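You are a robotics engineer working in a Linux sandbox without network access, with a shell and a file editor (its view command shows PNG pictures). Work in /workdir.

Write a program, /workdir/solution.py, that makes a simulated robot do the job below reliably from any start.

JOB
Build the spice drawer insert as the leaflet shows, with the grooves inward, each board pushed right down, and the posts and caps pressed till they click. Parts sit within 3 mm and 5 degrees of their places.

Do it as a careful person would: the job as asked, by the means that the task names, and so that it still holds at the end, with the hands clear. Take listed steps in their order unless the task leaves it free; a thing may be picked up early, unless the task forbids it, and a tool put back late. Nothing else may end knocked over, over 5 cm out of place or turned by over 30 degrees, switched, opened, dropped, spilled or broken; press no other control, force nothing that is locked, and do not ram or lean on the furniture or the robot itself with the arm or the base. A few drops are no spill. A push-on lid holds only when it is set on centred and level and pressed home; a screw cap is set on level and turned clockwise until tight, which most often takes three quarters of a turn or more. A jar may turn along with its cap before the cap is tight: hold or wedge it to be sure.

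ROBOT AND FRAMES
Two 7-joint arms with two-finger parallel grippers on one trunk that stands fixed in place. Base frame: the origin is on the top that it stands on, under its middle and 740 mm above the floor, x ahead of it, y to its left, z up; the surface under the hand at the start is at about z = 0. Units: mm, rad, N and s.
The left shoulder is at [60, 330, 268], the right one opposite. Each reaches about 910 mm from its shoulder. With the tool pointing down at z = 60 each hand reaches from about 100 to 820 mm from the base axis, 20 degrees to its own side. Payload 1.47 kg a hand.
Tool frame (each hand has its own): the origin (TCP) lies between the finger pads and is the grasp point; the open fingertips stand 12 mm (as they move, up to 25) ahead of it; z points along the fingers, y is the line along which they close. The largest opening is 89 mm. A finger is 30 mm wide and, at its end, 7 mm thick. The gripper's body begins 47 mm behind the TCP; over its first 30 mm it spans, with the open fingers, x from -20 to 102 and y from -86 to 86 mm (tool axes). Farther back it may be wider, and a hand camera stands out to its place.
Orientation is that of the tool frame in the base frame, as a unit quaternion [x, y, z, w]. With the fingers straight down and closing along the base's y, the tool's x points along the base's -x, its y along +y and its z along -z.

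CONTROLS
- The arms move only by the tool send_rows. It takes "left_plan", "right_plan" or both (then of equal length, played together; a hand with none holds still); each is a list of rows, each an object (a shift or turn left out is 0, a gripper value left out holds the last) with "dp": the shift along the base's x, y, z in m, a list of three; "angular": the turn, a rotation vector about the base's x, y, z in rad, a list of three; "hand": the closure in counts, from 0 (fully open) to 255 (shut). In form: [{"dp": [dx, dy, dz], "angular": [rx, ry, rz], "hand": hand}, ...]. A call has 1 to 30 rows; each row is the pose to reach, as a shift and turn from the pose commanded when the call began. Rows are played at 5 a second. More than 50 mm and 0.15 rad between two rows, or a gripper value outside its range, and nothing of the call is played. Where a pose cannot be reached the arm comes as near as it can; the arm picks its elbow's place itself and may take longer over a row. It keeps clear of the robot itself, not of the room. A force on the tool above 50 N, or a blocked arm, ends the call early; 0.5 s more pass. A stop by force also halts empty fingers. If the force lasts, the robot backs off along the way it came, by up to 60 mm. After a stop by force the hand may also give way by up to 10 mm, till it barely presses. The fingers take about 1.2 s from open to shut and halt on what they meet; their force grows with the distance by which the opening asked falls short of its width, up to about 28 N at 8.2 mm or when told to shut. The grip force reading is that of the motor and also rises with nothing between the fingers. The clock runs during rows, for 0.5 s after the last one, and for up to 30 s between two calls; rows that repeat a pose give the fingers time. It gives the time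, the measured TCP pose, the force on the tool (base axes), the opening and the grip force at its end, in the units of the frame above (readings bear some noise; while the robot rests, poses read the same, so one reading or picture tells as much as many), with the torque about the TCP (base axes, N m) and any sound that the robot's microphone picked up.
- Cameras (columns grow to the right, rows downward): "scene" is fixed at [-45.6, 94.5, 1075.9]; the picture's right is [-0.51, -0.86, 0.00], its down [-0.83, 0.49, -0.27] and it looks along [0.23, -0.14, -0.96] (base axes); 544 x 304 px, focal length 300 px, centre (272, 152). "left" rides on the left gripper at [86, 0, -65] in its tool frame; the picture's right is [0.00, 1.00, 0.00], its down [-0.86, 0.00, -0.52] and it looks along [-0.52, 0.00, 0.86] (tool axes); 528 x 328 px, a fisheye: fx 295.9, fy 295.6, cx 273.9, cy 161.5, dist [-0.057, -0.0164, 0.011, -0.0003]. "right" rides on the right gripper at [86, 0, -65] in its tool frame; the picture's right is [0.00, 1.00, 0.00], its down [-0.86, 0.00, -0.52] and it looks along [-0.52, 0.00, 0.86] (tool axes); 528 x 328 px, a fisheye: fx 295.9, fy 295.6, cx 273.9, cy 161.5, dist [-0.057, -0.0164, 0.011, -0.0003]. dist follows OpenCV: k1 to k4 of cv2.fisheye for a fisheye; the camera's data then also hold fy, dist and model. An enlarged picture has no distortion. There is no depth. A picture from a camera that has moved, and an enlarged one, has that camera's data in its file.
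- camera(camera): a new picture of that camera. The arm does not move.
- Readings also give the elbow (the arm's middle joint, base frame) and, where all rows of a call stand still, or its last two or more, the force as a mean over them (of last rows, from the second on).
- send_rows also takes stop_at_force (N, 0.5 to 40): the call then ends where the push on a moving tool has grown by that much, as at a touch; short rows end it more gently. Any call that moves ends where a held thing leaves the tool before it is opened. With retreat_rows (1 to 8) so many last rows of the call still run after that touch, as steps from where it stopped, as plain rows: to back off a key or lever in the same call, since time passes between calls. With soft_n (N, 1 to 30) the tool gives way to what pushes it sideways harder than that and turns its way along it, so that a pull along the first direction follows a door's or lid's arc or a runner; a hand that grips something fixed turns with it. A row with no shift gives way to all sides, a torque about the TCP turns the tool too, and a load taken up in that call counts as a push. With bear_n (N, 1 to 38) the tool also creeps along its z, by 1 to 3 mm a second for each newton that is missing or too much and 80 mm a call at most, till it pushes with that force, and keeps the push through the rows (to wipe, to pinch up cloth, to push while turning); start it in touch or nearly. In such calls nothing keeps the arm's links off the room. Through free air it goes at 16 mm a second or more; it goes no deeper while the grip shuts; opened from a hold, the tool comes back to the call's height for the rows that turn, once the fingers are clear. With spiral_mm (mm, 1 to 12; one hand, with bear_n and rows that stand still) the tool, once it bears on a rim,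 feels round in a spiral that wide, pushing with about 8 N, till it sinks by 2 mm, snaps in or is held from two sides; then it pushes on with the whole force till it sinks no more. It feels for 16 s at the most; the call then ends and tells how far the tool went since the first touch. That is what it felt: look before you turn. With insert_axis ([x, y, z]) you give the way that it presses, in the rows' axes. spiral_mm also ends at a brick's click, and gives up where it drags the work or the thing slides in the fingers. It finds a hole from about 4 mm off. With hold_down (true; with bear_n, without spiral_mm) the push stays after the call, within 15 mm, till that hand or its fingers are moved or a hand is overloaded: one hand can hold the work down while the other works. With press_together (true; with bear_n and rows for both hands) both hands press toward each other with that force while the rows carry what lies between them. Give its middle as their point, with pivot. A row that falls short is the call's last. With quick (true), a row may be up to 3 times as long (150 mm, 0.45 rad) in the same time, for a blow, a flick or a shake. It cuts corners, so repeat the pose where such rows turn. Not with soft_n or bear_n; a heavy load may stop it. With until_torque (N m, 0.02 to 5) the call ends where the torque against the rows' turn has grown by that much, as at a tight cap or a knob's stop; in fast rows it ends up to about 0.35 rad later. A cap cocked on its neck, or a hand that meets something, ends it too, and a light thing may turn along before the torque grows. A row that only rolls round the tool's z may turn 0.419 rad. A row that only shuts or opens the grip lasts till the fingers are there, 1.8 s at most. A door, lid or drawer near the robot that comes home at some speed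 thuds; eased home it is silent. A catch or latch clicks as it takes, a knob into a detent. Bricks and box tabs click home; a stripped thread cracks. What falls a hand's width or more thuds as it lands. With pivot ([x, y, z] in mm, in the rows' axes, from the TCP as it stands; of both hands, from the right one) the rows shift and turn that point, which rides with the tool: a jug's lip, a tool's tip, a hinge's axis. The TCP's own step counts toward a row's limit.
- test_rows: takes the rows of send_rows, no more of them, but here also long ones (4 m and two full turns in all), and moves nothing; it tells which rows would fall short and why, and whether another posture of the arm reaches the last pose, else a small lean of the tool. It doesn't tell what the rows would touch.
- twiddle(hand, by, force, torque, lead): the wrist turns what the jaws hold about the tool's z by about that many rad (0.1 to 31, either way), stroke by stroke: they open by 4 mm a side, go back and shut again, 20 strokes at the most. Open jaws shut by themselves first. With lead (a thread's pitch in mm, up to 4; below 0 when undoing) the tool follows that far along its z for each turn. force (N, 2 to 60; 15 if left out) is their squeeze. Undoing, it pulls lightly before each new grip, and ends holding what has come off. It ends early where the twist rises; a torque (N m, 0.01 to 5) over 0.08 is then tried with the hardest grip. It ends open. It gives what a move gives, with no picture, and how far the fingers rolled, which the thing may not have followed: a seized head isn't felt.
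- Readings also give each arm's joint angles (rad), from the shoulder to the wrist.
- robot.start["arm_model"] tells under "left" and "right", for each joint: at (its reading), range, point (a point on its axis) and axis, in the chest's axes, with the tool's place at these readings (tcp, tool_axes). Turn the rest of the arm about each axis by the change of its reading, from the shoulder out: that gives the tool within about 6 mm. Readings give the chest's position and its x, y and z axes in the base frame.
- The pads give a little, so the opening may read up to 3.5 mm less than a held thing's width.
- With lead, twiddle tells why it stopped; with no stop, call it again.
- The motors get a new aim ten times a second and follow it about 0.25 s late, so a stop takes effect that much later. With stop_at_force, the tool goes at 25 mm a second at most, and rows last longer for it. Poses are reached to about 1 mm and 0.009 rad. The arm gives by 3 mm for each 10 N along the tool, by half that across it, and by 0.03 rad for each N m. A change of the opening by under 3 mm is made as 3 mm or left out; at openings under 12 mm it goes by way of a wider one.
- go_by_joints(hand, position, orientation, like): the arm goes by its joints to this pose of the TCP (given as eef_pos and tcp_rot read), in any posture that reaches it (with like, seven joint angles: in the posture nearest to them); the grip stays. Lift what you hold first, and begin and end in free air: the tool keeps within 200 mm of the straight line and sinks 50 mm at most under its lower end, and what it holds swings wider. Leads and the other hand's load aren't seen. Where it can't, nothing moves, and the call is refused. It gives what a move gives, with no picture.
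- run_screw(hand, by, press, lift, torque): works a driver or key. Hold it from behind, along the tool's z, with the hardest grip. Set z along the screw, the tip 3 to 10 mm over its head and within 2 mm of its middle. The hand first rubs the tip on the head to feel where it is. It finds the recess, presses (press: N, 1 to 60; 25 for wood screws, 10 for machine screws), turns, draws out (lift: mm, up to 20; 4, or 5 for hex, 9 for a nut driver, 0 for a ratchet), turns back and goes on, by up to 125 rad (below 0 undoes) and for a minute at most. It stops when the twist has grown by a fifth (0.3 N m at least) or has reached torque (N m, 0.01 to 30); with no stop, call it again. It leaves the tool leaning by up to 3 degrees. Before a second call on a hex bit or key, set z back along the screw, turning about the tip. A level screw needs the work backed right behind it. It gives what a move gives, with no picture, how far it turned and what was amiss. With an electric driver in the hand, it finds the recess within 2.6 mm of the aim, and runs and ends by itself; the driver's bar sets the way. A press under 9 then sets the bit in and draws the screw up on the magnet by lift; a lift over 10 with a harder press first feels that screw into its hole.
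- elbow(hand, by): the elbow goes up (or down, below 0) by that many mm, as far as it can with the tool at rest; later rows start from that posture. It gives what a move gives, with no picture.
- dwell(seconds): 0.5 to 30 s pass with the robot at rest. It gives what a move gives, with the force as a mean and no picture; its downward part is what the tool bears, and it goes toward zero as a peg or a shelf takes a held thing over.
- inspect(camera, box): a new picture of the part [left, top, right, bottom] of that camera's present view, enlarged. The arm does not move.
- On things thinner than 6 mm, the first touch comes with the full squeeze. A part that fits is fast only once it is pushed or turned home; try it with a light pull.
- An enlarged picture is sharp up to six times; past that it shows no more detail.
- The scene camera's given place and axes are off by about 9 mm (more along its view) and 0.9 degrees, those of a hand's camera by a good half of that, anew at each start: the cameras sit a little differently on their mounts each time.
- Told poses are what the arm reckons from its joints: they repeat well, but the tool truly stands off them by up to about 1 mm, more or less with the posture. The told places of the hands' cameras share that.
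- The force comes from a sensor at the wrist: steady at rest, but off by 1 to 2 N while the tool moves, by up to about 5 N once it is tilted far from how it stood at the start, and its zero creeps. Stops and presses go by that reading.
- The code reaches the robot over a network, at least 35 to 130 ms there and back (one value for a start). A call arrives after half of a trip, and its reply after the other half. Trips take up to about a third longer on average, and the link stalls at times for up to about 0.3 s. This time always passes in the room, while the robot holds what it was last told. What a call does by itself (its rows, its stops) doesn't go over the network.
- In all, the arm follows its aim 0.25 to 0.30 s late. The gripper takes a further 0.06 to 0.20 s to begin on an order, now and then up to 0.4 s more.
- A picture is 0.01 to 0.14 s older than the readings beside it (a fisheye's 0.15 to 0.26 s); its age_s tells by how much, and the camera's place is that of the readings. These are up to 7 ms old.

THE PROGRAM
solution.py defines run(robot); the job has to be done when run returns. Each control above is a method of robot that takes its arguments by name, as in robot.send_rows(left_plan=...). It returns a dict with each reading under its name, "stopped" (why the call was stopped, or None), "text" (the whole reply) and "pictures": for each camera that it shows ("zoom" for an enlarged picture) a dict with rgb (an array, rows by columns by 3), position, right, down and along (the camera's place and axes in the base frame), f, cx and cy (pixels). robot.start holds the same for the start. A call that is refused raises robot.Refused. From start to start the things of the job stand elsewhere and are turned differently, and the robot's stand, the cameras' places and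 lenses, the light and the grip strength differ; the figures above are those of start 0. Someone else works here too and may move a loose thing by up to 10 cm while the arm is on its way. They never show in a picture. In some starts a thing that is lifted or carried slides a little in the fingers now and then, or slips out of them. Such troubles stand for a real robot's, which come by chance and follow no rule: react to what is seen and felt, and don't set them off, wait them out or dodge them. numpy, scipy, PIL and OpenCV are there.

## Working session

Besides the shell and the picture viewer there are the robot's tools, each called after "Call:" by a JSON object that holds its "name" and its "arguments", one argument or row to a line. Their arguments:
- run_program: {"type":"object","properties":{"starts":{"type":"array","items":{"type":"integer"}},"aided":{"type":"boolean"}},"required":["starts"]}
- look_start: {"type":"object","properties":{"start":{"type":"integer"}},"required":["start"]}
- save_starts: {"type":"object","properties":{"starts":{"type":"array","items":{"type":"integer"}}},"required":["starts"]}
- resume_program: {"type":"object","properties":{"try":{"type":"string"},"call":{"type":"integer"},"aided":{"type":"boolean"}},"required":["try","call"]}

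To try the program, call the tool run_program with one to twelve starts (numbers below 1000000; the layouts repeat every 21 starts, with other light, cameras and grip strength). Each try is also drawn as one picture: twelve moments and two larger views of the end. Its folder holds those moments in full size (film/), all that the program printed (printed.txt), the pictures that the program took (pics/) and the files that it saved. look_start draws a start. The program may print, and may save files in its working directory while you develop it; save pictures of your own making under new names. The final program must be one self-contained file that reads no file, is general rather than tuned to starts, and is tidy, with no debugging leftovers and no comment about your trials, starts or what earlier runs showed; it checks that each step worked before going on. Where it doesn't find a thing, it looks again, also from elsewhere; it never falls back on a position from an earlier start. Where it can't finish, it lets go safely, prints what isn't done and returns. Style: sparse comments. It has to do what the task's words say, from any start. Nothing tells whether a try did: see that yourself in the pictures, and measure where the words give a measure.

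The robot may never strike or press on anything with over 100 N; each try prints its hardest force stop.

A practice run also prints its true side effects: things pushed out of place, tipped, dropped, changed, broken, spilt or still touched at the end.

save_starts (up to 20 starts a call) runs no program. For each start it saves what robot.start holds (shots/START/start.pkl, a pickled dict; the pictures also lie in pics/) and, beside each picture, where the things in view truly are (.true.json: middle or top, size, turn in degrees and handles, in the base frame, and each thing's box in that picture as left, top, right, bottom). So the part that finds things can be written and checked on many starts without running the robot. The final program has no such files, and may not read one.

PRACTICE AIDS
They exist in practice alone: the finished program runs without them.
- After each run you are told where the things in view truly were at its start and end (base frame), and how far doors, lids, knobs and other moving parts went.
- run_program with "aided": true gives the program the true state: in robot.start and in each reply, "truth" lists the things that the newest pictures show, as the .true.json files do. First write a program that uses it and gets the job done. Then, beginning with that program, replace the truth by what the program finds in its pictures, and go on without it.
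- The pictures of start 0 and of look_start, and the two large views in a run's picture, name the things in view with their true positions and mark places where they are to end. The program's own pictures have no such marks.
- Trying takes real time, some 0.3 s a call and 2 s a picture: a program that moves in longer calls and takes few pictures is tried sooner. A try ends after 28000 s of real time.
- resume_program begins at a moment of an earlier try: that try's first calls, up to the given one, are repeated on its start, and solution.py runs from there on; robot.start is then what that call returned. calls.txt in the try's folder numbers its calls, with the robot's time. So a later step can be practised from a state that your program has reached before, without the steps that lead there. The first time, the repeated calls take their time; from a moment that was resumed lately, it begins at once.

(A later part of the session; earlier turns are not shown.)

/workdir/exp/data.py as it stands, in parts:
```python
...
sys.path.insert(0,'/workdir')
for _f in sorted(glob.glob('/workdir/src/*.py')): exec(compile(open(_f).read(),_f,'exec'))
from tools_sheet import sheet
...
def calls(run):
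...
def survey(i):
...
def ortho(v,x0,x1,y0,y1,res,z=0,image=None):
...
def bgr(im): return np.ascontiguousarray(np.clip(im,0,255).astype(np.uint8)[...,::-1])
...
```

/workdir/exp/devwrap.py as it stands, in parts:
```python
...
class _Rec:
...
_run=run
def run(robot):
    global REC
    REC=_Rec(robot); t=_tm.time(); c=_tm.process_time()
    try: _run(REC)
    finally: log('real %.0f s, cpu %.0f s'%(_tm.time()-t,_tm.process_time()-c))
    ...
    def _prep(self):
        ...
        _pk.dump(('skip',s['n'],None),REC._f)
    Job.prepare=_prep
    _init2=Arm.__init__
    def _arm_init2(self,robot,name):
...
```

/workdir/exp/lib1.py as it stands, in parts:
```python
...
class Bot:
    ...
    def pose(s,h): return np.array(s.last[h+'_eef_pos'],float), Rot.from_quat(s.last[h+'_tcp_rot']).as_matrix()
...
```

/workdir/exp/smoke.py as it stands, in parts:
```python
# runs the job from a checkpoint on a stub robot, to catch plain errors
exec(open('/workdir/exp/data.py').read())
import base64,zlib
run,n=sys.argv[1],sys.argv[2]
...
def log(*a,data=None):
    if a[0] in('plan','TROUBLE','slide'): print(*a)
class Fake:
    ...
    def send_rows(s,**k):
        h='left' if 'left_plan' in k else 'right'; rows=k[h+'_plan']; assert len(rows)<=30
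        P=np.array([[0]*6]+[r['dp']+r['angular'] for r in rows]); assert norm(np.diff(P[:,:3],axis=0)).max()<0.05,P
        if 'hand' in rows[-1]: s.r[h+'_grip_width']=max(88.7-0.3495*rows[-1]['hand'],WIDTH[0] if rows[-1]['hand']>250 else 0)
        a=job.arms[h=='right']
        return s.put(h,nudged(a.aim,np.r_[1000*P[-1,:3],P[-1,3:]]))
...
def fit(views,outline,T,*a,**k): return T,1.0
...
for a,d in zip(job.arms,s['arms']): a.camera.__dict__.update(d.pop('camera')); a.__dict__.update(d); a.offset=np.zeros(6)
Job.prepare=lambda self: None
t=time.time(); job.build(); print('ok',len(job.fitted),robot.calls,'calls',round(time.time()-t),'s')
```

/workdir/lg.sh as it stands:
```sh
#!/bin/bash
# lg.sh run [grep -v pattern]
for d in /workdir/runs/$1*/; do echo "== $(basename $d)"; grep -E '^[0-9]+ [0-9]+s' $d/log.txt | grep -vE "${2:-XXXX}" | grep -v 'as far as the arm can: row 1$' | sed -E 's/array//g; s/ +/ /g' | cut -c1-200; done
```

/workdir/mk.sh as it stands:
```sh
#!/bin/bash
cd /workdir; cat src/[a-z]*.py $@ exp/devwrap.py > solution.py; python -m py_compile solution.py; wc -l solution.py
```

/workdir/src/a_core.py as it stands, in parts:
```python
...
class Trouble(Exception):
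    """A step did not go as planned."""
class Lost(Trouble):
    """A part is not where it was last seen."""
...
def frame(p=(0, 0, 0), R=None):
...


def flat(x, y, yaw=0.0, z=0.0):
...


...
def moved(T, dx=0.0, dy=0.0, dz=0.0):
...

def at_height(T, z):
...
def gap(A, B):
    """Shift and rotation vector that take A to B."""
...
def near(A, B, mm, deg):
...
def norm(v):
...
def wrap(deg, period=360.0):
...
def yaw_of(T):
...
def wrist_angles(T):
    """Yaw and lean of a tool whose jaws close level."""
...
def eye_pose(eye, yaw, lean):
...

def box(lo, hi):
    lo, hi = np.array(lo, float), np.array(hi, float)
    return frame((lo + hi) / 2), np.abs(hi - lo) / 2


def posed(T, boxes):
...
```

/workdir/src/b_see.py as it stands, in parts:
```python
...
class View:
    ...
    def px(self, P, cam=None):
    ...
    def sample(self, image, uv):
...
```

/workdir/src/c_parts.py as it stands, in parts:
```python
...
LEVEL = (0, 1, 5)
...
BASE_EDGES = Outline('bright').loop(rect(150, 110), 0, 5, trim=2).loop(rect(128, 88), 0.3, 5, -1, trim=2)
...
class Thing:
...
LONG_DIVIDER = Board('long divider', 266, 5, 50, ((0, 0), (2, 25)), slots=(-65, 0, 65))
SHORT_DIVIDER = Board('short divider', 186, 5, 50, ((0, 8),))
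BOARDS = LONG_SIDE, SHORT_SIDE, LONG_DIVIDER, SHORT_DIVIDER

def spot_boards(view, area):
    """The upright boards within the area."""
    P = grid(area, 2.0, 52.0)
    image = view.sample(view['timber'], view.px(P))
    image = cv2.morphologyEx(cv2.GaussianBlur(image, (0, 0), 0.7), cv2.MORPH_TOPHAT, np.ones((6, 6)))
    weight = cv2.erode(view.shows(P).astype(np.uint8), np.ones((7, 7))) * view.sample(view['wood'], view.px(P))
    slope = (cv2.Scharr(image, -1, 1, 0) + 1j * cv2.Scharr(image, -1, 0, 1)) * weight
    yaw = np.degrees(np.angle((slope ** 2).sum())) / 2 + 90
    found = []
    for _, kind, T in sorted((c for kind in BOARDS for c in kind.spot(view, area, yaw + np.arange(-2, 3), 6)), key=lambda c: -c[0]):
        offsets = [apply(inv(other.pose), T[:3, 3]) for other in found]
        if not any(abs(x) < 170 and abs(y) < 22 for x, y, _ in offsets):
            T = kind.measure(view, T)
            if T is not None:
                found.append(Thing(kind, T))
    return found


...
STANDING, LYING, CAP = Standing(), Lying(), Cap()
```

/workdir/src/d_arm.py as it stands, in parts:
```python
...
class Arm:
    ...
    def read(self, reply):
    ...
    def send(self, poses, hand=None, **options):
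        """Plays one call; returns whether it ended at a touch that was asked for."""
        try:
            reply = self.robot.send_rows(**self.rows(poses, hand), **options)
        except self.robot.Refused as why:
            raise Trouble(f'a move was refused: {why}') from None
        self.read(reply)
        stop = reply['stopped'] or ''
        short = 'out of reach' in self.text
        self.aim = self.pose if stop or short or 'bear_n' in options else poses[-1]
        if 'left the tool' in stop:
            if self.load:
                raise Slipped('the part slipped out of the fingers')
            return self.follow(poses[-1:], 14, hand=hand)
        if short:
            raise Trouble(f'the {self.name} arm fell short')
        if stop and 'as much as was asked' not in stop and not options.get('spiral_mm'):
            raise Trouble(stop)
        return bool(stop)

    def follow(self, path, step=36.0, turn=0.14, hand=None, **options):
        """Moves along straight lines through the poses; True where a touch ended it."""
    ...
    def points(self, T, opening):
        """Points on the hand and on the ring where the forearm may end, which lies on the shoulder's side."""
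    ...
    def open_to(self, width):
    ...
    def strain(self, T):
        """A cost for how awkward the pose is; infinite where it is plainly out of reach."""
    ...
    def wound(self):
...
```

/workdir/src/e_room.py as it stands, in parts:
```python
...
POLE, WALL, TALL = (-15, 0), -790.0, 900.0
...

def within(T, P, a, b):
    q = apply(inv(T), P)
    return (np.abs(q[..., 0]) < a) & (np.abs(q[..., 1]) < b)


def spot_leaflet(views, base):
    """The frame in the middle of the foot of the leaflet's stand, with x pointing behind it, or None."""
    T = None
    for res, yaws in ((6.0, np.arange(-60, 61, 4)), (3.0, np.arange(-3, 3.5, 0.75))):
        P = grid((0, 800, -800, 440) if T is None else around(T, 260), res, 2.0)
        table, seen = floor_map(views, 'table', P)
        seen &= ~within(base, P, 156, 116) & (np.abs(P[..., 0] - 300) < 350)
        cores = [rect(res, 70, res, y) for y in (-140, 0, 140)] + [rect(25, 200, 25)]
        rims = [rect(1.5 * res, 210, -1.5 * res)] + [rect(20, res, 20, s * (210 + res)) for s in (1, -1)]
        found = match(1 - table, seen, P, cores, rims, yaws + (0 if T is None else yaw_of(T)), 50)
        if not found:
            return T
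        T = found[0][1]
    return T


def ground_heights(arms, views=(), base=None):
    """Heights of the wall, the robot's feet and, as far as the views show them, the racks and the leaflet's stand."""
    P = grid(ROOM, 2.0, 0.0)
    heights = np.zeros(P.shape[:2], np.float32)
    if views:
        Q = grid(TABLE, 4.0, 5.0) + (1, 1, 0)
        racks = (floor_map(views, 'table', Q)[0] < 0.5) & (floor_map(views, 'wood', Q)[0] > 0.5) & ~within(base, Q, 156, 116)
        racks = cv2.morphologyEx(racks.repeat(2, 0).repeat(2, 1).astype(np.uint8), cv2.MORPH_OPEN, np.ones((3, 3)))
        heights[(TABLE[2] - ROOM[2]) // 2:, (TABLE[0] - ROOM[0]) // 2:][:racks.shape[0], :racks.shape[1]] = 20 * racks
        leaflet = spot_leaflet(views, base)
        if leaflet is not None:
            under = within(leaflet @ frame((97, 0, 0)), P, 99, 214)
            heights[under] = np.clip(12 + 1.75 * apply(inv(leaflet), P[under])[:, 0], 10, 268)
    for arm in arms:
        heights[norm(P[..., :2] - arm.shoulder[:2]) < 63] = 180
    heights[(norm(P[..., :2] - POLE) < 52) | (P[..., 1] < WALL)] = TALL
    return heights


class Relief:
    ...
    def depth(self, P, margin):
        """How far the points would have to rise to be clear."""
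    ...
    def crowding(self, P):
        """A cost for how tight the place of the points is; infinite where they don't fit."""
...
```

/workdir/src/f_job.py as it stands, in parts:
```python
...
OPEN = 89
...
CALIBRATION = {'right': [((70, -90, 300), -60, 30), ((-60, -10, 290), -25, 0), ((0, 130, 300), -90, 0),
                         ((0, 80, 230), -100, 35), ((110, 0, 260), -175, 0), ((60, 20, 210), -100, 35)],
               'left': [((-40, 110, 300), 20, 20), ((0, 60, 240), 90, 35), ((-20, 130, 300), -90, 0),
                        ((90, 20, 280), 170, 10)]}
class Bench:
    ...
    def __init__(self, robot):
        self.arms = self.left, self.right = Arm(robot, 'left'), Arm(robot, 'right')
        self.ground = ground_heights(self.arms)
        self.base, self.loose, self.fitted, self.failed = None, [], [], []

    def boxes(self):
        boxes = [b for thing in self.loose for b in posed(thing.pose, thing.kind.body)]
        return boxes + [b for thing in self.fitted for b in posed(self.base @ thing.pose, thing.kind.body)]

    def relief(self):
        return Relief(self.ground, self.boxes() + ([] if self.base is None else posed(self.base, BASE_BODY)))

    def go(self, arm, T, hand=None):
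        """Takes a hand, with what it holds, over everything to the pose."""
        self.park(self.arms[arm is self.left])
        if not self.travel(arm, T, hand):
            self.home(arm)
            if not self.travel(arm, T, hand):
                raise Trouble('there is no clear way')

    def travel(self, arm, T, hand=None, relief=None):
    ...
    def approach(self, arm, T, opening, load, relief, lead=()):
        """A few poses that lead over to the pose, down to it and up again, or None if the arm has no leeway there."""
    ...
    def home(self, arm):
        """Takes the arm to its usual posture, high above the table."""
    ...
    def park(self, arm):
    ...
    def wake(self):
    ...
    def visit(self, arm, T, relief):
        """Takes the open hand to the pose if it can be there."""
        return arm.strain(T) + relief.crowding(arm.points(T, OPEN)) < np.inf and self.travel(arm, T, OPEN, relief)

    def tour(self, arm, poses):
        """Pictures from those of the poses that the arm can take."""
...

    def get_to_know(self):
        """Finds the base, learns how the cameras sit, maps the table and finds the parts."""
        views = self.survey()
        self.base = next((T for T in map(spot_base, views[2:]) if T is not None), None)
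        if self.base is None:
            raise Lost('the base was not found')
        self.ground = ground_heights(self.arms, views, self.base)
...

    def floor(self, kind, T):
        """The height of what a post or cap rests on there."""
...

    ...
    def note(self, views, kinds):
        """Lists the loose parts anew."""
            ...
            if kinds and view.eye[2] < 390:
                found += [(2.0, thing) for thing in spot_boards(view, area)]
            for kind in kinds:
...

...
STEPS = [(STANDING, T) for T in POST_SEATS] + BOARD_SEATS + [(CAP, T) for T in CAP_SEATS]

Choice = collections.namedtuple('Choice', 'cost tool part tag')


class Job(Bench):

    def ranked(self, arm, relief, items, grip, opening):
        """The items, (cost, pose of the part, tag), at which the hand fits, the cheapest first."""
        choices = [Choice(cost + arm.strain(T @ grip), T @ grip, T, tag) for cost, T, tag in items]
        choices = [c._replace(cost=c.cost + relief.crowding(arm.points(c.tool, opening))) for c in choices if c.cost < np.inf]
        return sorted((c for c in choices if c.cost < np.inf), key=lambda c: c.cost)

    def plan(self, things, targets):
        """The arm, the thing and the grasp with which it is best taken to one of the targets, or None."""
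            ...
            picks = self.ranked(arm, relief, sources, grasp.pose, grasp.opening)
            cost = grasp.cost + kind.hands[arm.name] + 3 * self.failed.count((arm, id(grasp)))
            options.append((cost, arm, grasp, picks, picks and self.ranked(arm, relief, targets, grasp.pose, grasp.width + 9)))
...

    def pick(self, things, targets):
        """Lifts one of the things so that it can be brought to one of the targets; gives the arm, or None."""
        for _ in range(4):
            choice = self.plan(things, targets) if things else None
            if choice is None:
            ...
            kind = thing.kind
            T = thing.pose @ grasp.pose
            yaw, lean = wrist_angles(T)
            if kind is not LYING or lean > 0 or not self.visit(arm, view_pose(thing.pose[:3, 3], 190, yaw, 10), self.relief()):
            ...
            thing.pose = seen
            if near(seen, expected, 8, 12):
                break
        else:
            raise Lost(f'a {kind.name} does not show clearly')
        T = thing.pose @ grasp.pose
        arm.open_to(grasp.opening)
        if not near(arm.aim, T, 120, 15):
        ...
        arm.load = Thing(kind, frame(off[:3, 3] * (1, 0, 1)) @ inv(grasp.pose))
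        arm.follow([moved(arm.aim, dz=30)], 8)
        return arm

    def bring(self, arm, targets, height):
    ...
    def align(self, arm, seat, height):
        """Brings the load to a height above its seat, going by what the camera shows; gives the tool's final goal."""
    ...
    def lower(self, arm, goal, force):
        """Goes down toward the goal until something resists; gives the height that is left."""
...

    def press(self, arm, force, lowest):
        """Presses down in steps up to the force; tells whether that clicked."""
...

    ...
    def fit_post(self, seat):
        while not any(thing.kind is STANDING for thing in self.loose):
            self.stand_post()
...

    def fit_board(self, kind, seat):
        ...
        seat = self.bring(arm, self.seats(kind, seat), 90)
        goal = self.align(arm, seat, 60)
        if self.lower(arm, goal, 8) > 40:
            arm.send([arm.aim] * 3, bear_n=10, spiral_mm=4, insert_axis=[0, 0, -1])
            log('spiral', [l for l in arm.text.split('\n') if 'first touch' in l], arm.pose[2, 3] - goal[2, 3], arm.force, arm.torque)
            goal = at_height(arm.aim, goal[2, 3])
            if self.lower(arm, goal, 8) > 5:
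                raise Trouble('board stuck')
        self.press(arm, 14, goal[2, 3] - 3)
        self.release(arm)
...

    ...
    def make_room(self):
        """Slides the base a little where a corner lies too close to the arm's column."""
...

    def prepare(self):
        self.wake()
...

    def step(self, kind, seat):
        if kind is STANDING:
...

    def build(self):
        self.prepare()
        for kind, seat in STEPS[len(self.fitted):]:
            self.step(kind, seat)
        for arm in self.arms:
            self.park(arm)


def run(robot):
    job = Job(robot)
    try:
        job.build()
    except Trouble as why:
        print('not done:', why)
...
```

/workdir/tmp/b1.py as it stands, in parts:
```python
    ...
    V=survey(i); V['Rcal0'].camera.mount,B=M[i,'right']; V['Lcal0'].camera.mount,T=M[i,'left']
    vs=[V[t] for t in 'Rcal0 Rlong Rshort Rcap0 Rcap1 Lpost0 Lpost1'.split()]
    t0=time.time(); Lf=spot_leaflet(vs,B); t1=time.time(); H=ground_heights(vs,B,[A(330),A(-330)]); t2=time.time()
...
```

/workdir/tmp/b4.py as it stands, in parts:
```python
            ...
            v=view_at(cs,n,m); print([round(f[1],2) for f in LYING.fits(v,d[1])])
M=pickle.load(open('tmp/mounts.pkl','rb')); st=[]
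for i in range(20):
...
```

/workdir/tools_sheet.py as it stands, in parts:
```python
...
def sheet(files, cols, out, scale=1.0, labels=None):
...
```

```bash
cd /workdir && cat > tmp/c4.py <<'E'
exec(open('/workdir/exp/data.py').read())
M=pickle.load(open('tmp/mounts.pkl','rb'))
class R: start=calls('runs/024_start9')[0][2]
states={}
for i in range(20):
    V=survey(i); V['Rcal0'].camera.mount,B=M[i,'right']; V['Lcal0'].camera.mount,T=M[i,'left']
    vs=[V[t] for t in 'Rcal0 Rlong Rshort Rcap0 Rcap1 Lpost0 Lpost1'.split()]
    job=Job(R); job.base=B; job.ground=ground_heights(job.arms,vs,B); job.note(vs,(LYING,STANDING,CAP))
    KS=[STANDING,LYING,CAP,*BOARDS]
    states[i]=(B,job.ground,[(KS.index(t.kind),t.pose) for t in job.loose])
    print(i,sorted(collections.Counter(t.kind.__class__.__name__[0] for t in job.loose).items()),flush=True)
pickle.dump(states,open('tmp/states.pkl','wb'))
E
cat > tmp/c5.py <<'E'
exec(open('/workdir/exp/data.py').read())
class R: start=calls('runs/024_start9')[0][2]
KS=[STANDING,LYING,CAP,*BOARDS]
for i,(B,G,L) in pickle.load(open('tmp/states.pkl','rb')).items():
    job=Job(R); job.base=B; job.ground=G; job.loose=[Thing(KS[k],T) for k,T in L]; relief=job.relief(); out=[]
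    for t in job.loose:
        if t.kind in BOARDS: continue
        best=[]
        for arm in job.arms:
            o=[(g.cost+c[0].cost,k) for k,g in enumerate(t.kind.grasps) for c in [job.ranked(arm,relief,[(0,t.pose@u,t) for u in t.kind.turns],g.pose,g.opening)] if c]
            best.append('%.0f/%d'%min(o) if o else '-')
        if all(b=='-' or float(b.split('/')[0])>4 for b in best) or (t.kind is LYING and all(b=='-' or int(b.split('/')[1])>11 for b in best)): out.append('%s(%d,%d) %s'%(t.kind.name[0],*t.pose[:2,3],' '.join(best)))
    print(i,' | '.join(out),flush=True)
E
python tmp/c4.py; python tmp/c5.py
```

```text
0 [('B', 9), ('C', 4), ('L', 3), ('S', 1)]
1 [('B', 9), ('C', 4), ('L', 4)]
2 [('B', 9), ('C', 4), ('L', 3), ('S', 1)]
3 [('B', 9), ('C', 4), ('L', 4)]
4 [('B', 9), ('C', 4), ('L', 4)]
5 [('B', 9), ('C', 4), ('L', 4)]
6 [('B', 8), ('C', 4), ('L', 4)]
7 [('B', 9), ('C', 4), ('L', 4)]
8 [('B', 9), ('C', 4), ('L', 3), ('S', 1)]
9 [('B', 9), ('C', 4), ('L', 4)]
10 [('B', 9), ('C', 4), ('L', 3), ('S', 1)]
11 [('B', 9), ('C', 4), ('L', 3), ('S', 1)]
12 [('B', 9), ('C', 4), ('L', 3), ('S', 1)]
13 [('B', 9), ('C', 4), ('L', 3), ('S', 1)]
14 [('B', 9), ('C', 4), ('L', 4)]
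15 [('B', 9), ('C', 4), ('L', 3), ('S', 1)]
16 [('B', 9), ('C', 4), ('L', 3), ('S', 1)]
17 [('B', 9), ('C', 4), ('L', 4)]
18 [('B', 9), ('C', 4), ('L', 4)]
19 [('B', 9), ('C', 4), ('L', 3), ('S', 1)]
0 p(188,271) 4/18 2/12
1 p(573,127) 2/12 7/12
2 p(230,274) 4/13 3/13 | p(536,87) 2/13 3/12
3 p(512,121) 2/13 3/12 | p(92,195) 5/12 4/12
4 p(407,250) 2/12 4/14 | p(156,277) 9/16 12/30 | p(18,157) 11/26 11/27 | p(311,252) 2/12 2/13
5 p(531,136) 2/12 4/14 | p(196,258) 4/17 2/13 | p(142,56) - -
6 p(154,177) 4/12 2/13 | p(406,308) 2/12 7/15
7 p(346,251) 2/12 3/12 | p(6,147) 6/13 12/35
8 p(323,241) 6/19 6/14 | p(218,272) 6/15 6/15 | p(522,132) 2/12 3/12
9 p(140,245) 12/34 12/34 | p(72,115) 5/13 6/2
10 p(554,133) 2/13 4/15
11 p(528,193) 2/12 4/14 | p(182,324) 6/14 4/14
12 p(172,249) 7/16 6/19
13 p(427,256) 2/12 5/13
14 p(122,168) 4/13 3/13 | p(522,138) 3/12 3/12
15 p(120,126) 3/13 3/17 | p(82,228) 10/16 8/16
16 p(64,185) 4/12 2/13 | p(347,330) 2/12 4/14
17 p(228,271) 4/12 2/13
18 p(322,277) 2/12 3/13
19 p(284,261) 3/12 2/12
```

```bash
cd /workdir && cat > tmp/c6.py <<'E'
exec(open('/workdir/exp/data.py').read())
class R: start=calls('runs/024_start9')[0][2]
KS=[STANDING,LYING,CAP,*BOARDS]
B,G,L=pickle.load(open('tmp/states.pkl','rb'))[5]
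job=Job(R); job.base=B; job.ground=G; job.loose=[Thing(KS[k],T) for k,T in L]; relief=job.relief()
t=[t for t in job.loose if abs(t.pose[0,3]-142)<3][0]; print(yaw_of(t.pose))
for k,g in enumerate(LYING.grasps):
    print(k,np.round(wrist_angles(t.pose@g.pose)),g.opening,[(round(a.strain(t.pose@g.pose),1),round(relief.depth(a.points(t.pose@g.pose,g.opening),2))) for a in job.arms]) if k>18 else 0
V=survey(5); im,ok,_=ortho(V['Lpost0'],0,300,-80,220,0.6,10)
H=relief.maps[2][(-80+1000)//2:(220+1000)//2,(0+320)//2:(300+320)//2].T[::-1,::-1]
sheet([bgr(im),cv2.resize(cv2.applyColorMap(np.clip(np.sqrt(H)*25,0,255).astype(np.uint8),cv2.COLORMAP_TURBO),(500,500),interpolation=cv2.INTER_NEAREST)],2,'tmp/s.png',1,['',''])
E
python tmp/c6.py
```

```text
80.0
19 [80. -0.] 32 [(np.float64(0.0), 660), (inf, 660)]
20 [-100.   -0.] 32 [(np.float64(2.5), 660), (np.float64(0.0), 660)]
21 [80. 25.] 32 [(np.float64(1.6), 0), (inf, 0)]
22 [-100.   25.] 32 [(np.float64(2.5), 696), (np.float64(0.0), 696)]
23 [-100.   50.] 32 [(np.float64(2.5), 1), (np.float64(1.6), 1)]
24 [ 80. -15.] 32 [(np.float64(0.0), 683), (inf, 683)]
25 [ 80. -30.] 32 [(np.float64(0.0), 695), (inf, 695)]
26 [170.  -0.] 87 [(np.float64(0.2), 668), (np.float64(0.5), 668)]
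27 [170.  15.] 87 [(np.float64(0.2), 708), (np.float64(0.5), 708)]
28 [170. -15.] 87 [(np.float64(0.2), 17), (np.float64(0.5), 17)]
29 [170.  30.] 87 [(np.float64(0.3), 781), (np.float64(0.5), 781)]
30 [170. -30.] 87 [(np.float64(0.2), 45), (np.float64(0.5), 45)]
31 [170.  45.] 87 [(np.float64(0.2), 829), (np.float64(0.5), 829)]
32 [-10.  -0.] 87 [(np.float64(1.1), 668), (np.float64(0.5), 668)]
33 [-10.  15.] 87 [(np.float64(1.1), 2), (np.float64(0.5), 2)]
34 [-10. -15.] 87 [(np.float64(1.1), 813), (np.float64(0.5), 813)]
35 [-10.  30.] 87 [(np.float64(1.1), 16), (np.float64(0.5), 16)]
36 [-10. -30.] 87 [(np.float64(1.2), 865), (np.float64(0.5), 865)]
37 [-10.  45.] 87 [(np.float64(1.1), 27), (np.float64(0.5), 27)]
```

View /workdir/tmp/s.png

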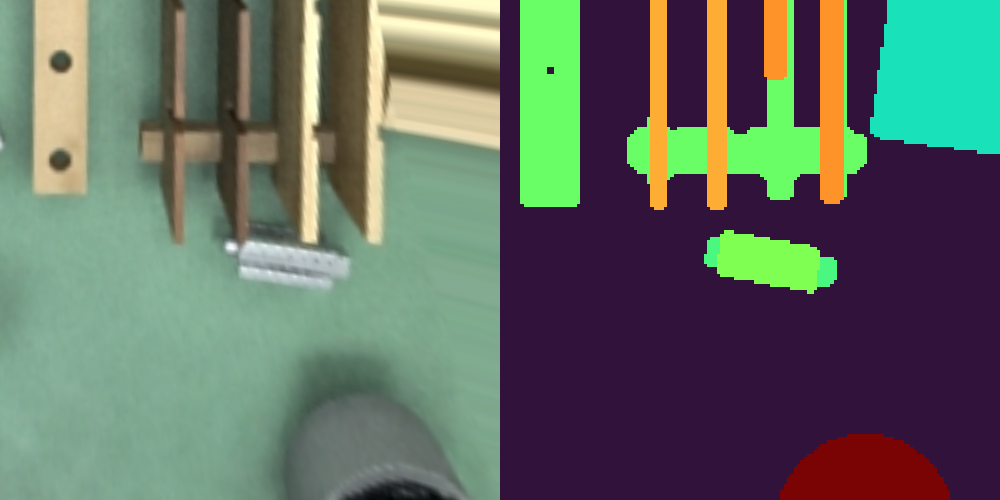

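```bash
cd /workdir && python - <<'E'
def sub(f,a,b,n=1):
    s=open(f).read(); assert s.count(a)==n,(f,a,s.count(a)); open(f,'w').write(s.replace(a,b))
sub('src/e_room.py',"    heights[(norm(P[..., :2] - POLE) < 52) |","    heights[norm(P[..., :2] - POLE) < 52] = 90\n    heights[(norm(P[..., :2] - POLE) < 24) |")
E
cat > sub.py <<'E'
def sub(f,a,b,n=1):
    f='/workdir/src/'+f; s=open(f).read(); assert s.count(a)==n,(f,a,s.count(a)); open(f,'w').write(s.replace(a,b))
def block(f,a,b,new):
    f='/workdir/src/'+f; s=open(f).read(); assert s.count(a)==1,(f,a,s.count(a)); i=s.index(a); j=s.index(b,i) if b else len(s); open(f,'w').write(s[:i]+new+s[j:])
A,B,C,D,E,F='a_core.py b_see.py c_parts.py d_arm.py e_room.py f_job.py'.split()
E
python exp/smoke.py runs/024_start9 82; ./mk.sh
```

```text
plan left post 0 [0.5 0.5 0. ] [283. 273.] [-170.  -30.] [105.  60.]
plan right post 0 [0.  0.5 0.1] [ 328. -237.] [-165.   -0.] [-75.  -0.]
plan left post 0 [0.5 1.1 0. ] [508. 194.] [-100.  -30.] [105.  60.]
plan right post 0 [0.  0.5 2.3] [ 328. -237.] [-165.   -0.] [105.  -0.]
plan right post 1 [3.  0.5 0.8] [ 76. 126.] [-110.  -14.] [-75.  76.]
plan right post 0 [0.  0.5 0.4] [ 315. -188.] [-165.   -0.] [105.  -0.]
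plan right post 0 [ 7.2  4.3 20. ] [139. 247.] [140. -15.] [-165.  -15.]
1429 solution.pyTraceback (most recent call last):
  File "/workdir/exp/smoke.py", line 38, in <module>
    t=time.time(); job.build(); print('ok',len(job.fitted),robot.calls,'calls',round(time.time()-t),'s')
                   ~~~~~~~~~^^
  File "/workdir/src/f_job.py", line 450, in build
    self.step(kind, seat)
    ~~~~~~~~~^^^^^^^^^^^^
  File "/workdir/src/f_job.py", line 441, in step
    self.fit_post(seat)
    ~~~~~~~~~~~~~^^^^^^
  File "/workdir/src/f_job.py", line 349, in fit_post
    self.stand_post()
    ~~~~~~~~~~~~~~~^^
  File "/workdir/src/f_job.py", line 337, in stand_post
    arm = self.pick(posts, targets)
  File "/workdir/src/f_job.py", line 264, in pick
    raise Lost(f'the fingers did not close on a {kind.name}')
Lost: the fingers did not close on a post
```

```bash
cd /workdir && sed -i "s/WIDTH\[0\] if rows\[-1\]\['hand'\]>250 else 0/(75 if 86<s.r[h+'_grip_width']<88 else WIDTH[0]) if rows[-1]['hand']>250 else 0/" exp/smoke.py && python exp/smoke.py runs/024_start9 82 | tail -n +7
```

```text
plan right post 0 [ 7.2  4.3 20. ] [139. 247.] [140. -15.] [-165.  -15.]
plan right post 0 [0.  1.2 0.2] [ 318. -201.] [105. -30.] [135.  60.]
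plan right post 0 [0.  0.5 0. ] [ 328. -237.] [-135.   -0.] [-165.   -0.]
plan right long side 0 [0.  3.1 1.7] [310.  17.] [-180.   -0.] [-75.  -0.]
plan right long side 0 [0.  3.1 0.7] [310.  52.] [-180.   -0.] [105.  -0.]
plan right short side 0 [0.  3.7 0. ] [ 285. -381.] [-180.   -0.] [-165.   -0.]
plan right short side 0 [2.  0.5 0. ] [ 308. -416.] [-180.   -0.] [-165.   -0.]
plan right long divider 0 [0.  0.6 0.3] [310.  87.] [-180.   -0.] [-75.  -0.]
plan right long divider 0 [0.  0.7 0.3] [310. 122.] [-180.   -0.] [-75.  -0.]
plan right short divider 0 [0.  0.5 3. ] [ 281. -486.] [-180.   -0.] [-165.   -0.]
plan right short divider 0 [0.  0.5 5.5] [ 281. -521.] [-180.   -0.] [15. -0.]Traceback (most recent call last):
  File "/workdir/exp/smoke.py", line 38, in <module>
    t=time.time(); job.build(); print('ok',len(job.fitted),robot.calls,'calls',round(time.time()-t),'s')
                   ~~~~~~~~~^^
  File "/workdir/src/f_job.py", line 450, in build
    self.step(kind, seat)
    ~~~~~~~~~^^^^^^^^^^^^
  File "/workdir/src/f_job.py", line 445, in step
    self.fit_board(kind, seat)
    ~~~~~~~~~~~~~~^^^^^^^^^^^^
  File "/workdir/src/f_job.py", line 368, in fit_board
    raise Lost(f'no {kind.name} can be taken')
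Lost: no short divider can be taken
```

```bash
cd /workdir && python - <<'E'
from sub import *
sub(C,"186, 5, 50, ((0, 8),))","186, 5, 50, ((0, 0),))")
E
python exp/smoke.py runs/024_start9 82 | tail -n +16; ./mk.sh
```

```text
plan right short divider 0 [0.  0.5 0.5] [ 273. -486.] [-180.   -0.] [-165.   -0.]
plan right short divider 0 [0.  0.6 0.5] [ 273. -521.] [-180.   -0.] [-165.   -0.]
plan right short divider 0 [0.  0.9 0.5] [ 274. -451.] [-180.   -0.] [-165.   -0.]
plan right cap 0 [0.  0.5 0. ] [ 476. -515.] [180.  -0.] [-135.   -0.]
plan right cap 0 [1.2 0.5 0. ] [ 400. -491.] [180. -15.] [-165.  -15.]
plan right cap 0 [0.  0.5 0.2] [ 288. -654.] [90. -0.] [120.  -0.]
plan right cap 0 [1.2 1.7 0. ] [ 124. -467.] [ 90. -15.] [-135.  -15.]
ok 17 386 calls 7 s
1429 solution.py
```

Call:
{"name": "run_program", "arguments": {
  "starts": [0,9],
  "aided": true
}}

```text
start 0: the program ran to its end; ended at 247 s after 196 calls; force stops 0; side effects: none; picture: runs/025_start0/film.png
truly, at the start (base frame, mm): insert base middle [328.0, -197.0, 6.0], turned -93.0 degrees; long side middle [310.0, 55.0, 28.0], turned 0.0 degrees; short side middle [275.0, -380.0, 28.0], turned 0.0 degrees; long divider middle [310.0, 125.0, 25.0], turned 0.0 degrees; long side middle [310.0, 20.0, 28.0], turned 0.0 degrees; short side middle [275.0, -415.0, 28.0], turned -180.0 degrees; long divider middle [310.0, 90.0, 25.0], turned 0.0 degrees; short divider middle [275.0, -450.0, 25.0], turned 0.0 degrees; short divider middle [275.0, -485.0, 25.0], turned 0.0 degrees; short divider middle [275.0, -520.0, 25.0], turned 0.0 degrees; corner post middle [59.0, 183.0, 11.0], turned 180.0 degrees; post cap middle [190.0, -614.0, 8.0], turned 159.0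 degrees; corner post middle [190.0, 273.0, 11.0], turned -7.0 degrees; post cap middle [262.0, -566.0, 8.0], turned -88.0 degrees; corner post middle [320.0, 190.0, 39.0], turned -90.0 degrees; post cap middle [316.0, -585.0, 8.0], turned -41.0 degrees
truly, at the end (base frame, mm): insert base middle [327.0, -197.0, 6.0], turned -93.0 degrees; long side middle [310.0, 55.0, 28.0], turned 0.0 degrees; short side middle [275.0, -380.0, 28.0], turned 0.0 degrees; long divider middle [310.0, 125.0, 25.0], turned 0.0 degrees; long side middle [310.0, 20.0, 28.0], turned 0.0 degrees; short side middle [275.0, -415.0, 28.0], turned -180.0 degrees; long divider middle [310.0, 90.0, 25.0], turned 0.0 degrees; short divider middle [275.0, -450.0, 25.0], turned 0.0 degrees; short divider middle [275.0, -485.0, 25.0], turned 0.0 degrees; short divider middle [275.0, -520.0, 25.0], turned 0.0 degrees; corner post middle [59.0, 183.0, 11.0], turned 180.0 degrees; post cap middle [190.0, -614.0, 8.0], turned 159.0 degrees; post cap middle [262.0, -566.0, 8.0], turned -88.0 degrees; corner post middle [239.0, -57.0, 39.0], turned -3.0 degrees; post cap middle [316.0, -585.0, 8.0], turned -41.0 degrees; corner post middle [225.0, -327.0, 39.0], turned 87.0 degrees
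not done: the left arm fell short

start 9: the program ran to its end; ended at 135 s after 99 calls; force stops 0; side effects: none; picture: runs/025_start9/film.png
truly, at the start (base frame, mm): insert base middle [316.0, -186.0, 6.0], turned 105.0 degrees; long side middle [310.0, 55.0, 28.0], turned 0.0 degrees; short side middle [275.0, -380.0, 28.0], turned 0.0 degrees; long divider middle [310.0, 125.0, 25.0], turned 0.0 degrees; long side middle [310.0, 20.0, 28.0], turned 0.0 degrees; short side middle [275.0, -415.0, 28.0], turned -180.0 degrees; long divider middle [310.0, 90.0, 25.0], turned 0.0 degrees; short divider middle [275.0, -450.0, 25.0], turned 0.0 degrees; short divider middle [275.0, -485.0, 25.0], turned 0.0 degrees; short divider middle [275.0, -520.0, 25.0], turned 0.0 degrees; corner post middle [71.0, 114.0, 11.0], turned -120.0 degrees; post cap middle [290.0, -656.0, 8.0], turned -126.0 degrees; corner post middle [140.0, 248.0, 11.0], turned 32.0 degrees; post cap middle [125.0, -465.0, 8.0], turned -124.0 degrees; corner post middle [268.0, 271.0, 11.0], turned 175.0 degrees; post cap middle [401.0, -490.0, 8.0], turned -79.0 degrees
truly, at the end (base frame, mm): insert base middle [316.0, -186.0, 6.0], turned 105.0 degrees; long side middle [310.0, 55.0, 28.0], turned 0.0 degrees; short side middle [275.0, -380.0, 28.0], turned 0.0 degrees; long divider middle [310.0, 125.0, 25.0], turned 0.0 degrees; long side middle [310.0, 20.0, 28.0], turned 0.0 degrees; short side middle [275.0, -415.0, 28.0], turned -180.0 degrees; long divider middle [310.0, 90.0, 25.0], turned 0.0 degrees; short divider middle [275.0, -450.0, 25.0], turned 0.0 degrees; short divider middle [275.0, -485.0, 25.0], turned 0.0 degrees; short divider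 middle [275.0, -520.0, 25.0], turned 0.0 degrees; corner post middle [71.0, 114.0, 11.0], turned -120.0 degrees; post cap middle [290.0, -656.0, 8.0], turned -126.0 degrees; corner post middle [140.0, 248.0, 11.0], turned 32.0 degrees; post cap middle [125.0, -465.0, 8.0], turned -124.0 degrees; corner post middle [343.0, 276.0, 11.0], turned 177.0 degrees; post cap middle [401.0, -490.0, 8.0], turned -79.0 degrees
not done: the fingers did not close on a post
```

```bash
cd /workdir && ./lg.sh 025 'track|align|press'; cat > tmp/tail.py <<'E'
exec(open('/workdir/exp/data.py').read())
cs=calls(glob.glob('runs/'+sys.argv[1])[0]); h=sys.argv[2]; a=int(sys.argv[3]); b=int(sys.argv[4]) if len(sys.argv)>4 else len(cs)
for n in range(a if a>0 else len(cs)+a,b):
    k,kw,r=cs[n]
    if k=='test_rows' or isinstance(r,str): print(n,k,(r if isinstance(r,str) else r['text'])[:200]); continue
    if k in('camera','inspect'): continue
    T=frame(r[h+'_eef_pos'],Rotation.from_quat(r[h+'_tcp_rot']).as_matrix())
    print(n,k[:5],{x:y for x,y in kw.items() if 'plan' not in x and k=='send_rows'} or '',r[h+'_eef_pos'],np.round(wrist_angles(T),1),'F',r[h+'_ft_force'],'M',r[h+'_wrist_torque'],r[h+'_grip_width'],np.round(r[h+'_joint angles'],1) if len(sys.argv)>5 else '',[l[:150] for l in r['text'].split('\n') if 'reach' in l or 'heard' in l or 'stopped' in l or 'first touch' in l] or '')
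E
python tmp/tail.py 025_start0 left -14 197 j;  python tmp/tail.py 025_start9 left -14
```

```text
== 025_start0
55 69s cal left 4 [ 326.77 -197.01 10.84] 87.22 1.0 [ 0.3 0.33 7.32 -4.87 -1.29 -8.85]
82 99s cal right 6 [ 327.34 -197.73 11.25] 87.0 1.0 [ 8.58 -2.45 -0.4 11.48 -0.08 -5.47]
82 99s loose [('capC', 4), ('long dividerB', 2), ('long sideB', 2), ('postL', 3), ('postS', 1), ('short dividerB', 3), ('short sideB', 2)]
82 99s STEP 0 post
84 99s plan right post 0 [0. 0.7 0. ] [318. 189.] [180. -0.] [-93. -0.]
89 120s examine post 1 (([ 1.07, -0.59, -1.08]), -0.4)
93 127s grip post 22.0 [0.4 0.36 0.07] [ 0.1 -0.2 0.4]
103 137s lower 9.3 [-0.7 -0.5 0.5] [ 0. -0.01 0.02] False
104 140s STOP stopped in row 3 (right hand): it sank and bears again, or is held from two sides; the commanded pose is now the measured one
104 140s heard: snap
104 140s spiral ['the right tool went since the first touch: [-0.6, -1.2, -9.6]'] -0.36811537335398725
110 146s examine post 1 (([-0.73, -1.58, -0.32]), -0.5)
110 146s post True True
110 146s STEP 1 post
120 162s plan left post 0 [0.5 0.7 0. ] [505. 196.] [100. -30.] [117. 60.]
125 167s examine post 1 (([-0.33, 0.72, 0. ]), 1.0)
131 176s grip post 22.0 [-0.07 0.16 0.07] [ 0. 1.2 -0.2]
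137 184s lower 5.2 [-0.6 -1.4 -1.1] [-0.14 -0.19 0.17] False
149 204s plan right post 0 [1.2 0.5 0.7] [ 328. -247.] [-153. -15.] [177. -15.]
154 208s examine post 1 (([ 1.11, -0.65, 1.83]), -0.1)
158 215s grip post 22.0 [ 0.02 -0.39 -0.42] [-0.6 -0.6 0.2]
168 224s heard: snap
168 224s lower 1.6 [-0.2 -0.3 -2. ] [ 0.03 0.02 -0.04] True
174 230s examine post 1 (([-2.78, 0.4 , 0.05]), 0.2)
174 230s post True True
174 230s STEP 2 post
187 235s plan left post 3 [1.5 1.5 0.5] [ 79. 185.] [10. 52.] [ 27. -38.]
193 243s examine post 1 (([-0.13, 1.46, 0. ]), 4.6)
196 247s left hand out of reach, approached as far as the arm can: row 3 (row 3: the arm would meet the robot's body; short by 6.0 mm and 0.0 rad)
196 247s TROUBLE the left arm fell short
196 247s real 355 s, cpu 23 s
== 025_start9
55 69s cal left 4 [ 315.35 -186.33 12. ] 105.14 1.0 [ 1.95 2.81 -3.19 3.31 0.57 -3.56]
82 98s cal right 6 [ 314.7 -188.53 11.76] 105.29 1.0 [ 1.45 -2.01 -3.3 -12.1 2.24 -8.15]
82 98s loose [('capC', 4), ('long dividerB', 2), ('long sideB', 2), ('postL', 4), ('short dividerB', 3), ('short sideB', 2)]
82 98s STEP 0 post
86 119s plan left post 0 [0.5 0.5 0. ] [283. 272.] [-170. -30.] [105. 60.]
92 125s examine post 1 (([-2.52, 0.18, 0. ]), 0.1)
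99 135s grip post 0.0 [0.02 0.09 0.11] [-0.3 -0.1 -0.9]
99 135s TROUBLE the fingers did not close on a post
99 135s real 177 s, cpu 21 s
183 test_rows right hand would fall short: row 19, 20, 21, 22, 23, 24, 25, 26, 27, 28, 29, 30 (row 19: the arm would meet the robot's body; short by 17.0 mm and 0.0 rad; another posture of the arm reaches the last 
184 test_rows every row is in reach
185 send_  [289.8, 510.1, 329.3] [129.9  -0. ] F [0.2, -0.1, -0.6] M [0.01, 0.02, 0.01] 31.3 [-0.3 -0.7 -0.3  2.3 -0.2  1.5 -1.3] 
186 test_rows every row is in reach
187 test_rows every row is in reach
188 test_rows every row is in reach
189 send_  [264.2, 299.6, 179.4] [50.  34.4] F [0.8, -0.3, -0.7] M [-0.01, 0.13, -0.06] 88.7 [ 0.4 -0.6 -0.6  2.7  0.1  1.4 -2.4] 
190 send_  [77.7, 185.3, 99.0] [10.1 52.1] F [1.0, 0.2, -0.7] M [-0.03, 0.16, 0.0] 88.7 [ 0.9 -0.4 -0.4  3.   0.4  1.3 -2.7] 
191 dwell  [78.5, 185.3, 99.4] [10.3 52. ] F [1.2, 0.6, -0.4] M [-0.06, 0.16, 0.05] 88.7 [ 0.9 -0.4 -0.4  3.   0.4  1.3 -2.7] 
194 send_  [78.5, 185.3, 99.4] [10.3 52. ] F [1.3, 0.7, -0.5] M [-0.07, 0.17, 0.06] 42.0 [ 0.9 -0.4 -0.4  3.   0.4  1.3 -2.7] 
195 send_  [78.1, 187.7, 71.0] [14.6 52.2] F [1.1, 0.3, -0.6] M [-0.05, 0.16, 0.02] 42.0 [ 0.9 -0.3 -0.4  3.   0.5  1.2 -2.8] 
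196 send_ {'stop_at_force': 6} [78.4, 188.6, 63.8] [14.6 51.9] F [1.0, 0.2, -0.6] M [-0.04, 0.15, 0.0] 42.0 [ 0.9 -0.3 -0.4  3.   0.5  1.1 -2.8] ["left hand out of reach, approached as far as the arm can: row 3 (row 3: the arm would meet the robot's body; short by 6.0 mm and 0.0 rad)"]
86 test_rows every row is in reach
87 test_rows every row is in reach
88 send_  [246.7, 265.3, 104.9] [-170.2   10.3] F [0.0, 0.1, -0.3] M [0.0, 0.0, 0.02] 88.8  
89 elbow  [246.7, 266.0, 104.9] [-170.2   10.3] F [0.2, 0.1, -0.2] M [-0.01, 0.03, 0.02] 88.8  ['left hand out of reach, approached as far as the arm can: row 1']
90 dwell  [246.7, 266.0, 104.9] [-170.2   10.3] F [-0.1, 0.1, -0.2] M [-0.01, -0.02, 0.01] 88.8  
93 send_  [246.7, 266.0, 104.8] [-170.2   10.3] F [0.1, 0.2, -0.3] M [-0.02, 0.01, 0.01] 42.4  
94 test_rows every row is in reach
95 send_  [280.7, 272.9, 100.7] [-170.  -30.] F [0.0, -0.3, -0.5] M [0.04, 0.0, -0.04] 42.4  
96 elbow  [280.9, 273.3, 100.5] [-170.   -29.9] F [-0.2, -0.1, -0.9] M [-0.01, -0.01, -0.01] 42.4  ['left hand out of reach, approached as far as the arm can: row 1']
97 send_  [281.0, 273.1, 73.5] [-170.  -30.] F [-0.4, 0.0, -0.7] M [0.01, -0.04, -0.02] 42.4  
98 send_ {'stop_at_force': 6} [281.1, 273.0, 31.0] [-170.   -29.9] F [-0.4, 0.0, -0.8] M [-0.01, -0.02, 0.0] 42.4  
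99 send_  [281.0, 273.0, 30.9] [-170.   -29.9] F [-0.3, -0.1, -0.9] M [-0.01, -0.01, -0.01] 0.0  
```

```bash
cd /workdir && python - <<'E'
from sub import *
block(F,"    def get_to_know(self):","    def floor(self",'''    def get_to_know(self, turn):
        """Finds the base, learns how the cameras sit, maps the table and finds the parts."""
        views = self.survey(turn)
        self.base = next((T for T in map(spot_base, views[2:] + views[:2]) if T is not None), None)
        if self.base is None:
            raise Lost('the base was not found')
        self.ground = ground_heights(self.arms, views, self.base)
        self.note(views, ())
        for arm in (self.left, self.right):
            poses = [eye_pose(self.base[:3, 3] + offset, yaw, lean) for offset, yaw, lean in CALIBRATION[arm.name]]
            more = self.tour(arm, poses)
            base, share = fit(more, BASE_EDGES, self.base, (0, 1, 2, 5), (14, 11, 8, 5, 3, 2, 1.2, 1.2), camera=arm.camera)
            log('cal', arm.name, len(more), base[:3, 3], round(yaw_of(base), 2), round(share, 2), arm.camera.mount)
            if share < 0.85 or len(more) < 3:
                arm.camera.mount = np.zeros(6)
                raise Lost('the base did not show clearly')
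            self.base = base
        self.ground = ground_heights(self.arms, views, self.base)
        self.note(views, (LYING, STANDING, CAP))

    def take_stock(self, turn):
        """Looks over the table again for the base and, if the hands are empty, for the loose parts."""
        views = self.survey(turn)
        self.find_base(views)
        if not any(arm.load for arm in self.arms):
            self.note(views, (LYING, STANDING, CAP))
        log('loose', sorted(collections.Counter(t.kind.name + t.kind.__class__.__name__[0] for t in self.loose).items()))

    def find_base(self, views):
        views = [view for view in views if view.camera is self.right.camera]
        guesses, found = [self.base] + [T for T in map(spot_base, views) if T is not None], []
        for T in guesses:
            T = at_height(T, self.base[2, 3]) @ flat(0, 0, 180 * (abs(wrap(yaw_of(T) - yaw_of(self.base))) > 90))
            for reaches in ((12, 8, 5), (5, 3, 2, 1.2)):
                T, share = fit(views, BASE_EDGES, T, LEVEL, reaches, self.boxes(T))
            found.append((share, T))
            if share > 0.85:
                break
        share, T = max(found, key=lambda f: f[0])
        log('base', gap(self.base, T)[0], round(yaw_of(T) - yaw_of(self.base), 1), [round(f[0], 2) for f in found])
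        if share < 0.6:
            raise Lost('the base was not found')
        self.base = T

''')
block(F,"    def boxes(self):","    def relief(self)",'''    def boxes(self, base=None):
        base = self.base if base is None else base
        boxes = [b for thing in self.loose for b in posed(thing.pose, thing.kind.body)]
        return boxes + [b for thing in self.fitted for b in posed(base @ thing.pose, thing.kind.body)]

''')
sub(F,'''"""Takes the open hand to the pose if it can be there."""
        return arm.strain(T) + relief.crowding(arm.points(T, OPEN)) < np.inf and self.travel(arm, T, OPEN, relief)''','''"""Takes the hand to the pose if it can be there."""
        hand = None if arm.load else OPEN
        return arm.strain(T) + relief.crowding(arm.points(T, OPEN)) < np.inf and self.travel(arm, T, hand, relief)''')
sub(F,"""        self.park(self.arms[arm is self.left])
        for T in poses:""","""        self.park(self.arms[arm is self.left])
        if arm.wound():
            self.home(arm)
        for T in poses:""")
sub(F,"self.base, self.loose, self.fitted, self.failed = None, [], [], []","self.base, self.loose, self.fitted = None, [], []")
sub(F,"spot_boards(view, area)]","spot_boards(view, area, self.base)]")
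sub(C,"def spot_boards(view, area):\n    \"\"\"The upright boards within the area.","def spot_boards(view, area, base):\n    \"\"\"The upright boards within the area, other than those on the base.")
sub(C,"* view.sample(view['wood'], view.px(P))\n","* view.sample(view['wood'], view.px(P))\n    weight *= ~within(base, P, 165, 125)\n")
sub(C,"        if not any(abs(x) < 170 and abs(y) < 22 for x, y, _ in offsets):","        if not within(base, T[:3, 3], 155, 115) and not any(abs(x) < 170 and abs(y) < 22 for x, y, _ in offsets):")
s=open('src/e_room.py').read(); i=s.index('def within'); j=s.index('def spot_leaflet'); w=s[i:j]; open('src/e_room.py','w').write(s[:i]+s[j:])
sub(A,"def box(lo, hi):",w+"def box(lo, hi):")
sub(F,"class Job(Bench):\n",'''class Job(Bench):

    def __init__(self, robot):
        super().__init__(robot)
        self.tried = collections.Counter()
''')
sub(F,"3 * self.failed.count((arm, id(grasp)))","3 * self.tried[arm, grasp.pose.tobytes()]")
sub(F,"""        for _ in range(4):
            choice = self.plan(""","""        if self.busy():
            return self.busy()
        for _ in range(8):
            choice = self.plan(""")
sub(F,"""            if near(seen, expected, 8, 12):
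                break
""","""            T = seen @ grasp.pose
            if near(seen, expected, 8, 12):
                self.tried[arm, grasp.pose.tobytes()] += 1
                if self.approach(arm, T, grasp.opening, None, self.relief()):
                    break
""")
sub(F,"""        T = thing.pose @ grasp.pose
        arm.open_to(grasp.opening)""","""        arm.open_to(grasp.opening)""")
sub(F,"""        arm.follow([moved(arm.aim, dz=30)], 8)
        return arm
""","""        self.tried[arm, grasp.pose.tobytes()] -= 1
        arm.follow([moved(arm.aim, dz=30)], 8)
        return arm
""")
sub(F,"    def ranked(self",'''    def busy(self):
        return next((arm for arm in self.arms if arm.load), None)

    def ranked(self''')
sub(F,"        while not any(thing.kind is STANDING for thing in self.loose):","        while not any(thing and thing.kind is STANDING for thing in self.loose + [arm.load for arm in self.arms]):")
block(F,"        goal = self.align(arm, seat, 60)","        self.press(arm, 14","""        goal = self.align(arm, seat, 60)
        goal = self.enter(arm, goal, 55 if kind is not SHORT_DIVIDER else 55)
        if self.lower(arm, goal, 8) > 4:
            raise Trouble('board stuck')
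""")
sub(F,"    def press(self",'''    def enter(self, arm, goal, rim):
        """Eases a board past the rim of its grooves, rubbing it to and fro where it rests on that."""
        force, torque = arm.force, arm.torque
        across = goal[:3, 1] * (1, 1, 0)
        for shift in (0, 1.3, -1.3, 2.6, -2.6, 0, 3.9, -3.9):
            T = moved(goal, *(shift * across))
            arm.follow([moved(T, dz=rim - 4)], 1.5)
            log('enter', shift, round(arm.pose[2, 3] - goal[2, 3], 1), (arm.force - force) @ goal[:3, :3], (arm.torque - torque) @ goal[:3, :3])
            if arm.force[2] - force[2] < 1.0 and abs((arm.torque - torque) @ goal[:3, 1]) < 0.08:
                return T
        raise Trouble('a board did not enter its grooves')

    def press(self''')
block(F,"    def prepare(self):","    def step(self",'''    def prepare(self, turn):
        self.get_to_know(turn)
        log('loose', sorted(collections.Counter(t.kind.name + t.kind.__class__.__name__[0] for t in self.loose).items()))
        self.make_room()

    def withdraw(self):
        """Lifts the hands out of whatever they were doing."""
        for arm in self.arms:
            if not arm.parked:
                if not arm.load:
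                    arm.open_to(min(arm.width + 10, OPEN))
                with contextlib.suppress(Trouble):
                    arm.follow([moved(arm.aim, dz=np.clip(170 - arm.aim[2, 3], 5, 90))], 14)

    def persist(self, action):
        """Does the action, and after a setback looks round as need be and does it again."""
        lost = False
        for turn in TURNS:
            try:
                if turn is not None:
                    self.withdraw()
                    if lost:
                        self.take_stock(turn)
                return action(turn or 0)
            except Trouble as why:
                print('setback:', why)
                log('SETBACK', why)
                trouble, lost = why, isinstance(why, Lost) and self.ready
        raise trouble

''')
block(F,"    def build(self):","def run(robot):",'''    def build(self):
        if not self.ready:
            self.wake()
            self.persist(self.prepare)
        self.ready = True
        for kind, seat in STEPS[len(self.fitted):]:
            self.tried.clear()
            self.persist(lambda _: self.step(kind, seat))
        for arm in self.arms:
            self.park(arm)


''')
sub(F,"self.tried = collections.Counter()","self.tried, self.ready = collections.Counter(), False")
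sub(F,"Choice = collections","TURNS = (None, 0, 20, -20, 10)\n\nChoice = collections")
sub(D,"""            if self.load:
                raise Slipped""","""            if self.load:
                self.load = None
                raise Slipped""")
s=open('exp/devwrap.py').read()
s=s.replace("    Job.prepare=_prep\n","    _build=Job.build\n    def _b(self): _prep(self); self.ready=True; _build(self)\n    Job.build=_b\n")
open('exp/devwrap.py','w').write(s)
s=open('exp/smoke.py').read()
s=s.replace("Job.prepare=lambda self: None","job.ready=True; #Job.prepare=").replace("('plan','TROUBLE','slide')","('TROUBLE','slide','SETBACK')")
open('exp/smoke.py','w').write(s)
E
python exp/smoke.py runs/024_start9 82; ./mk.sh
```

```text
ok 17 417 calls 8 s
1513 solution.py
```

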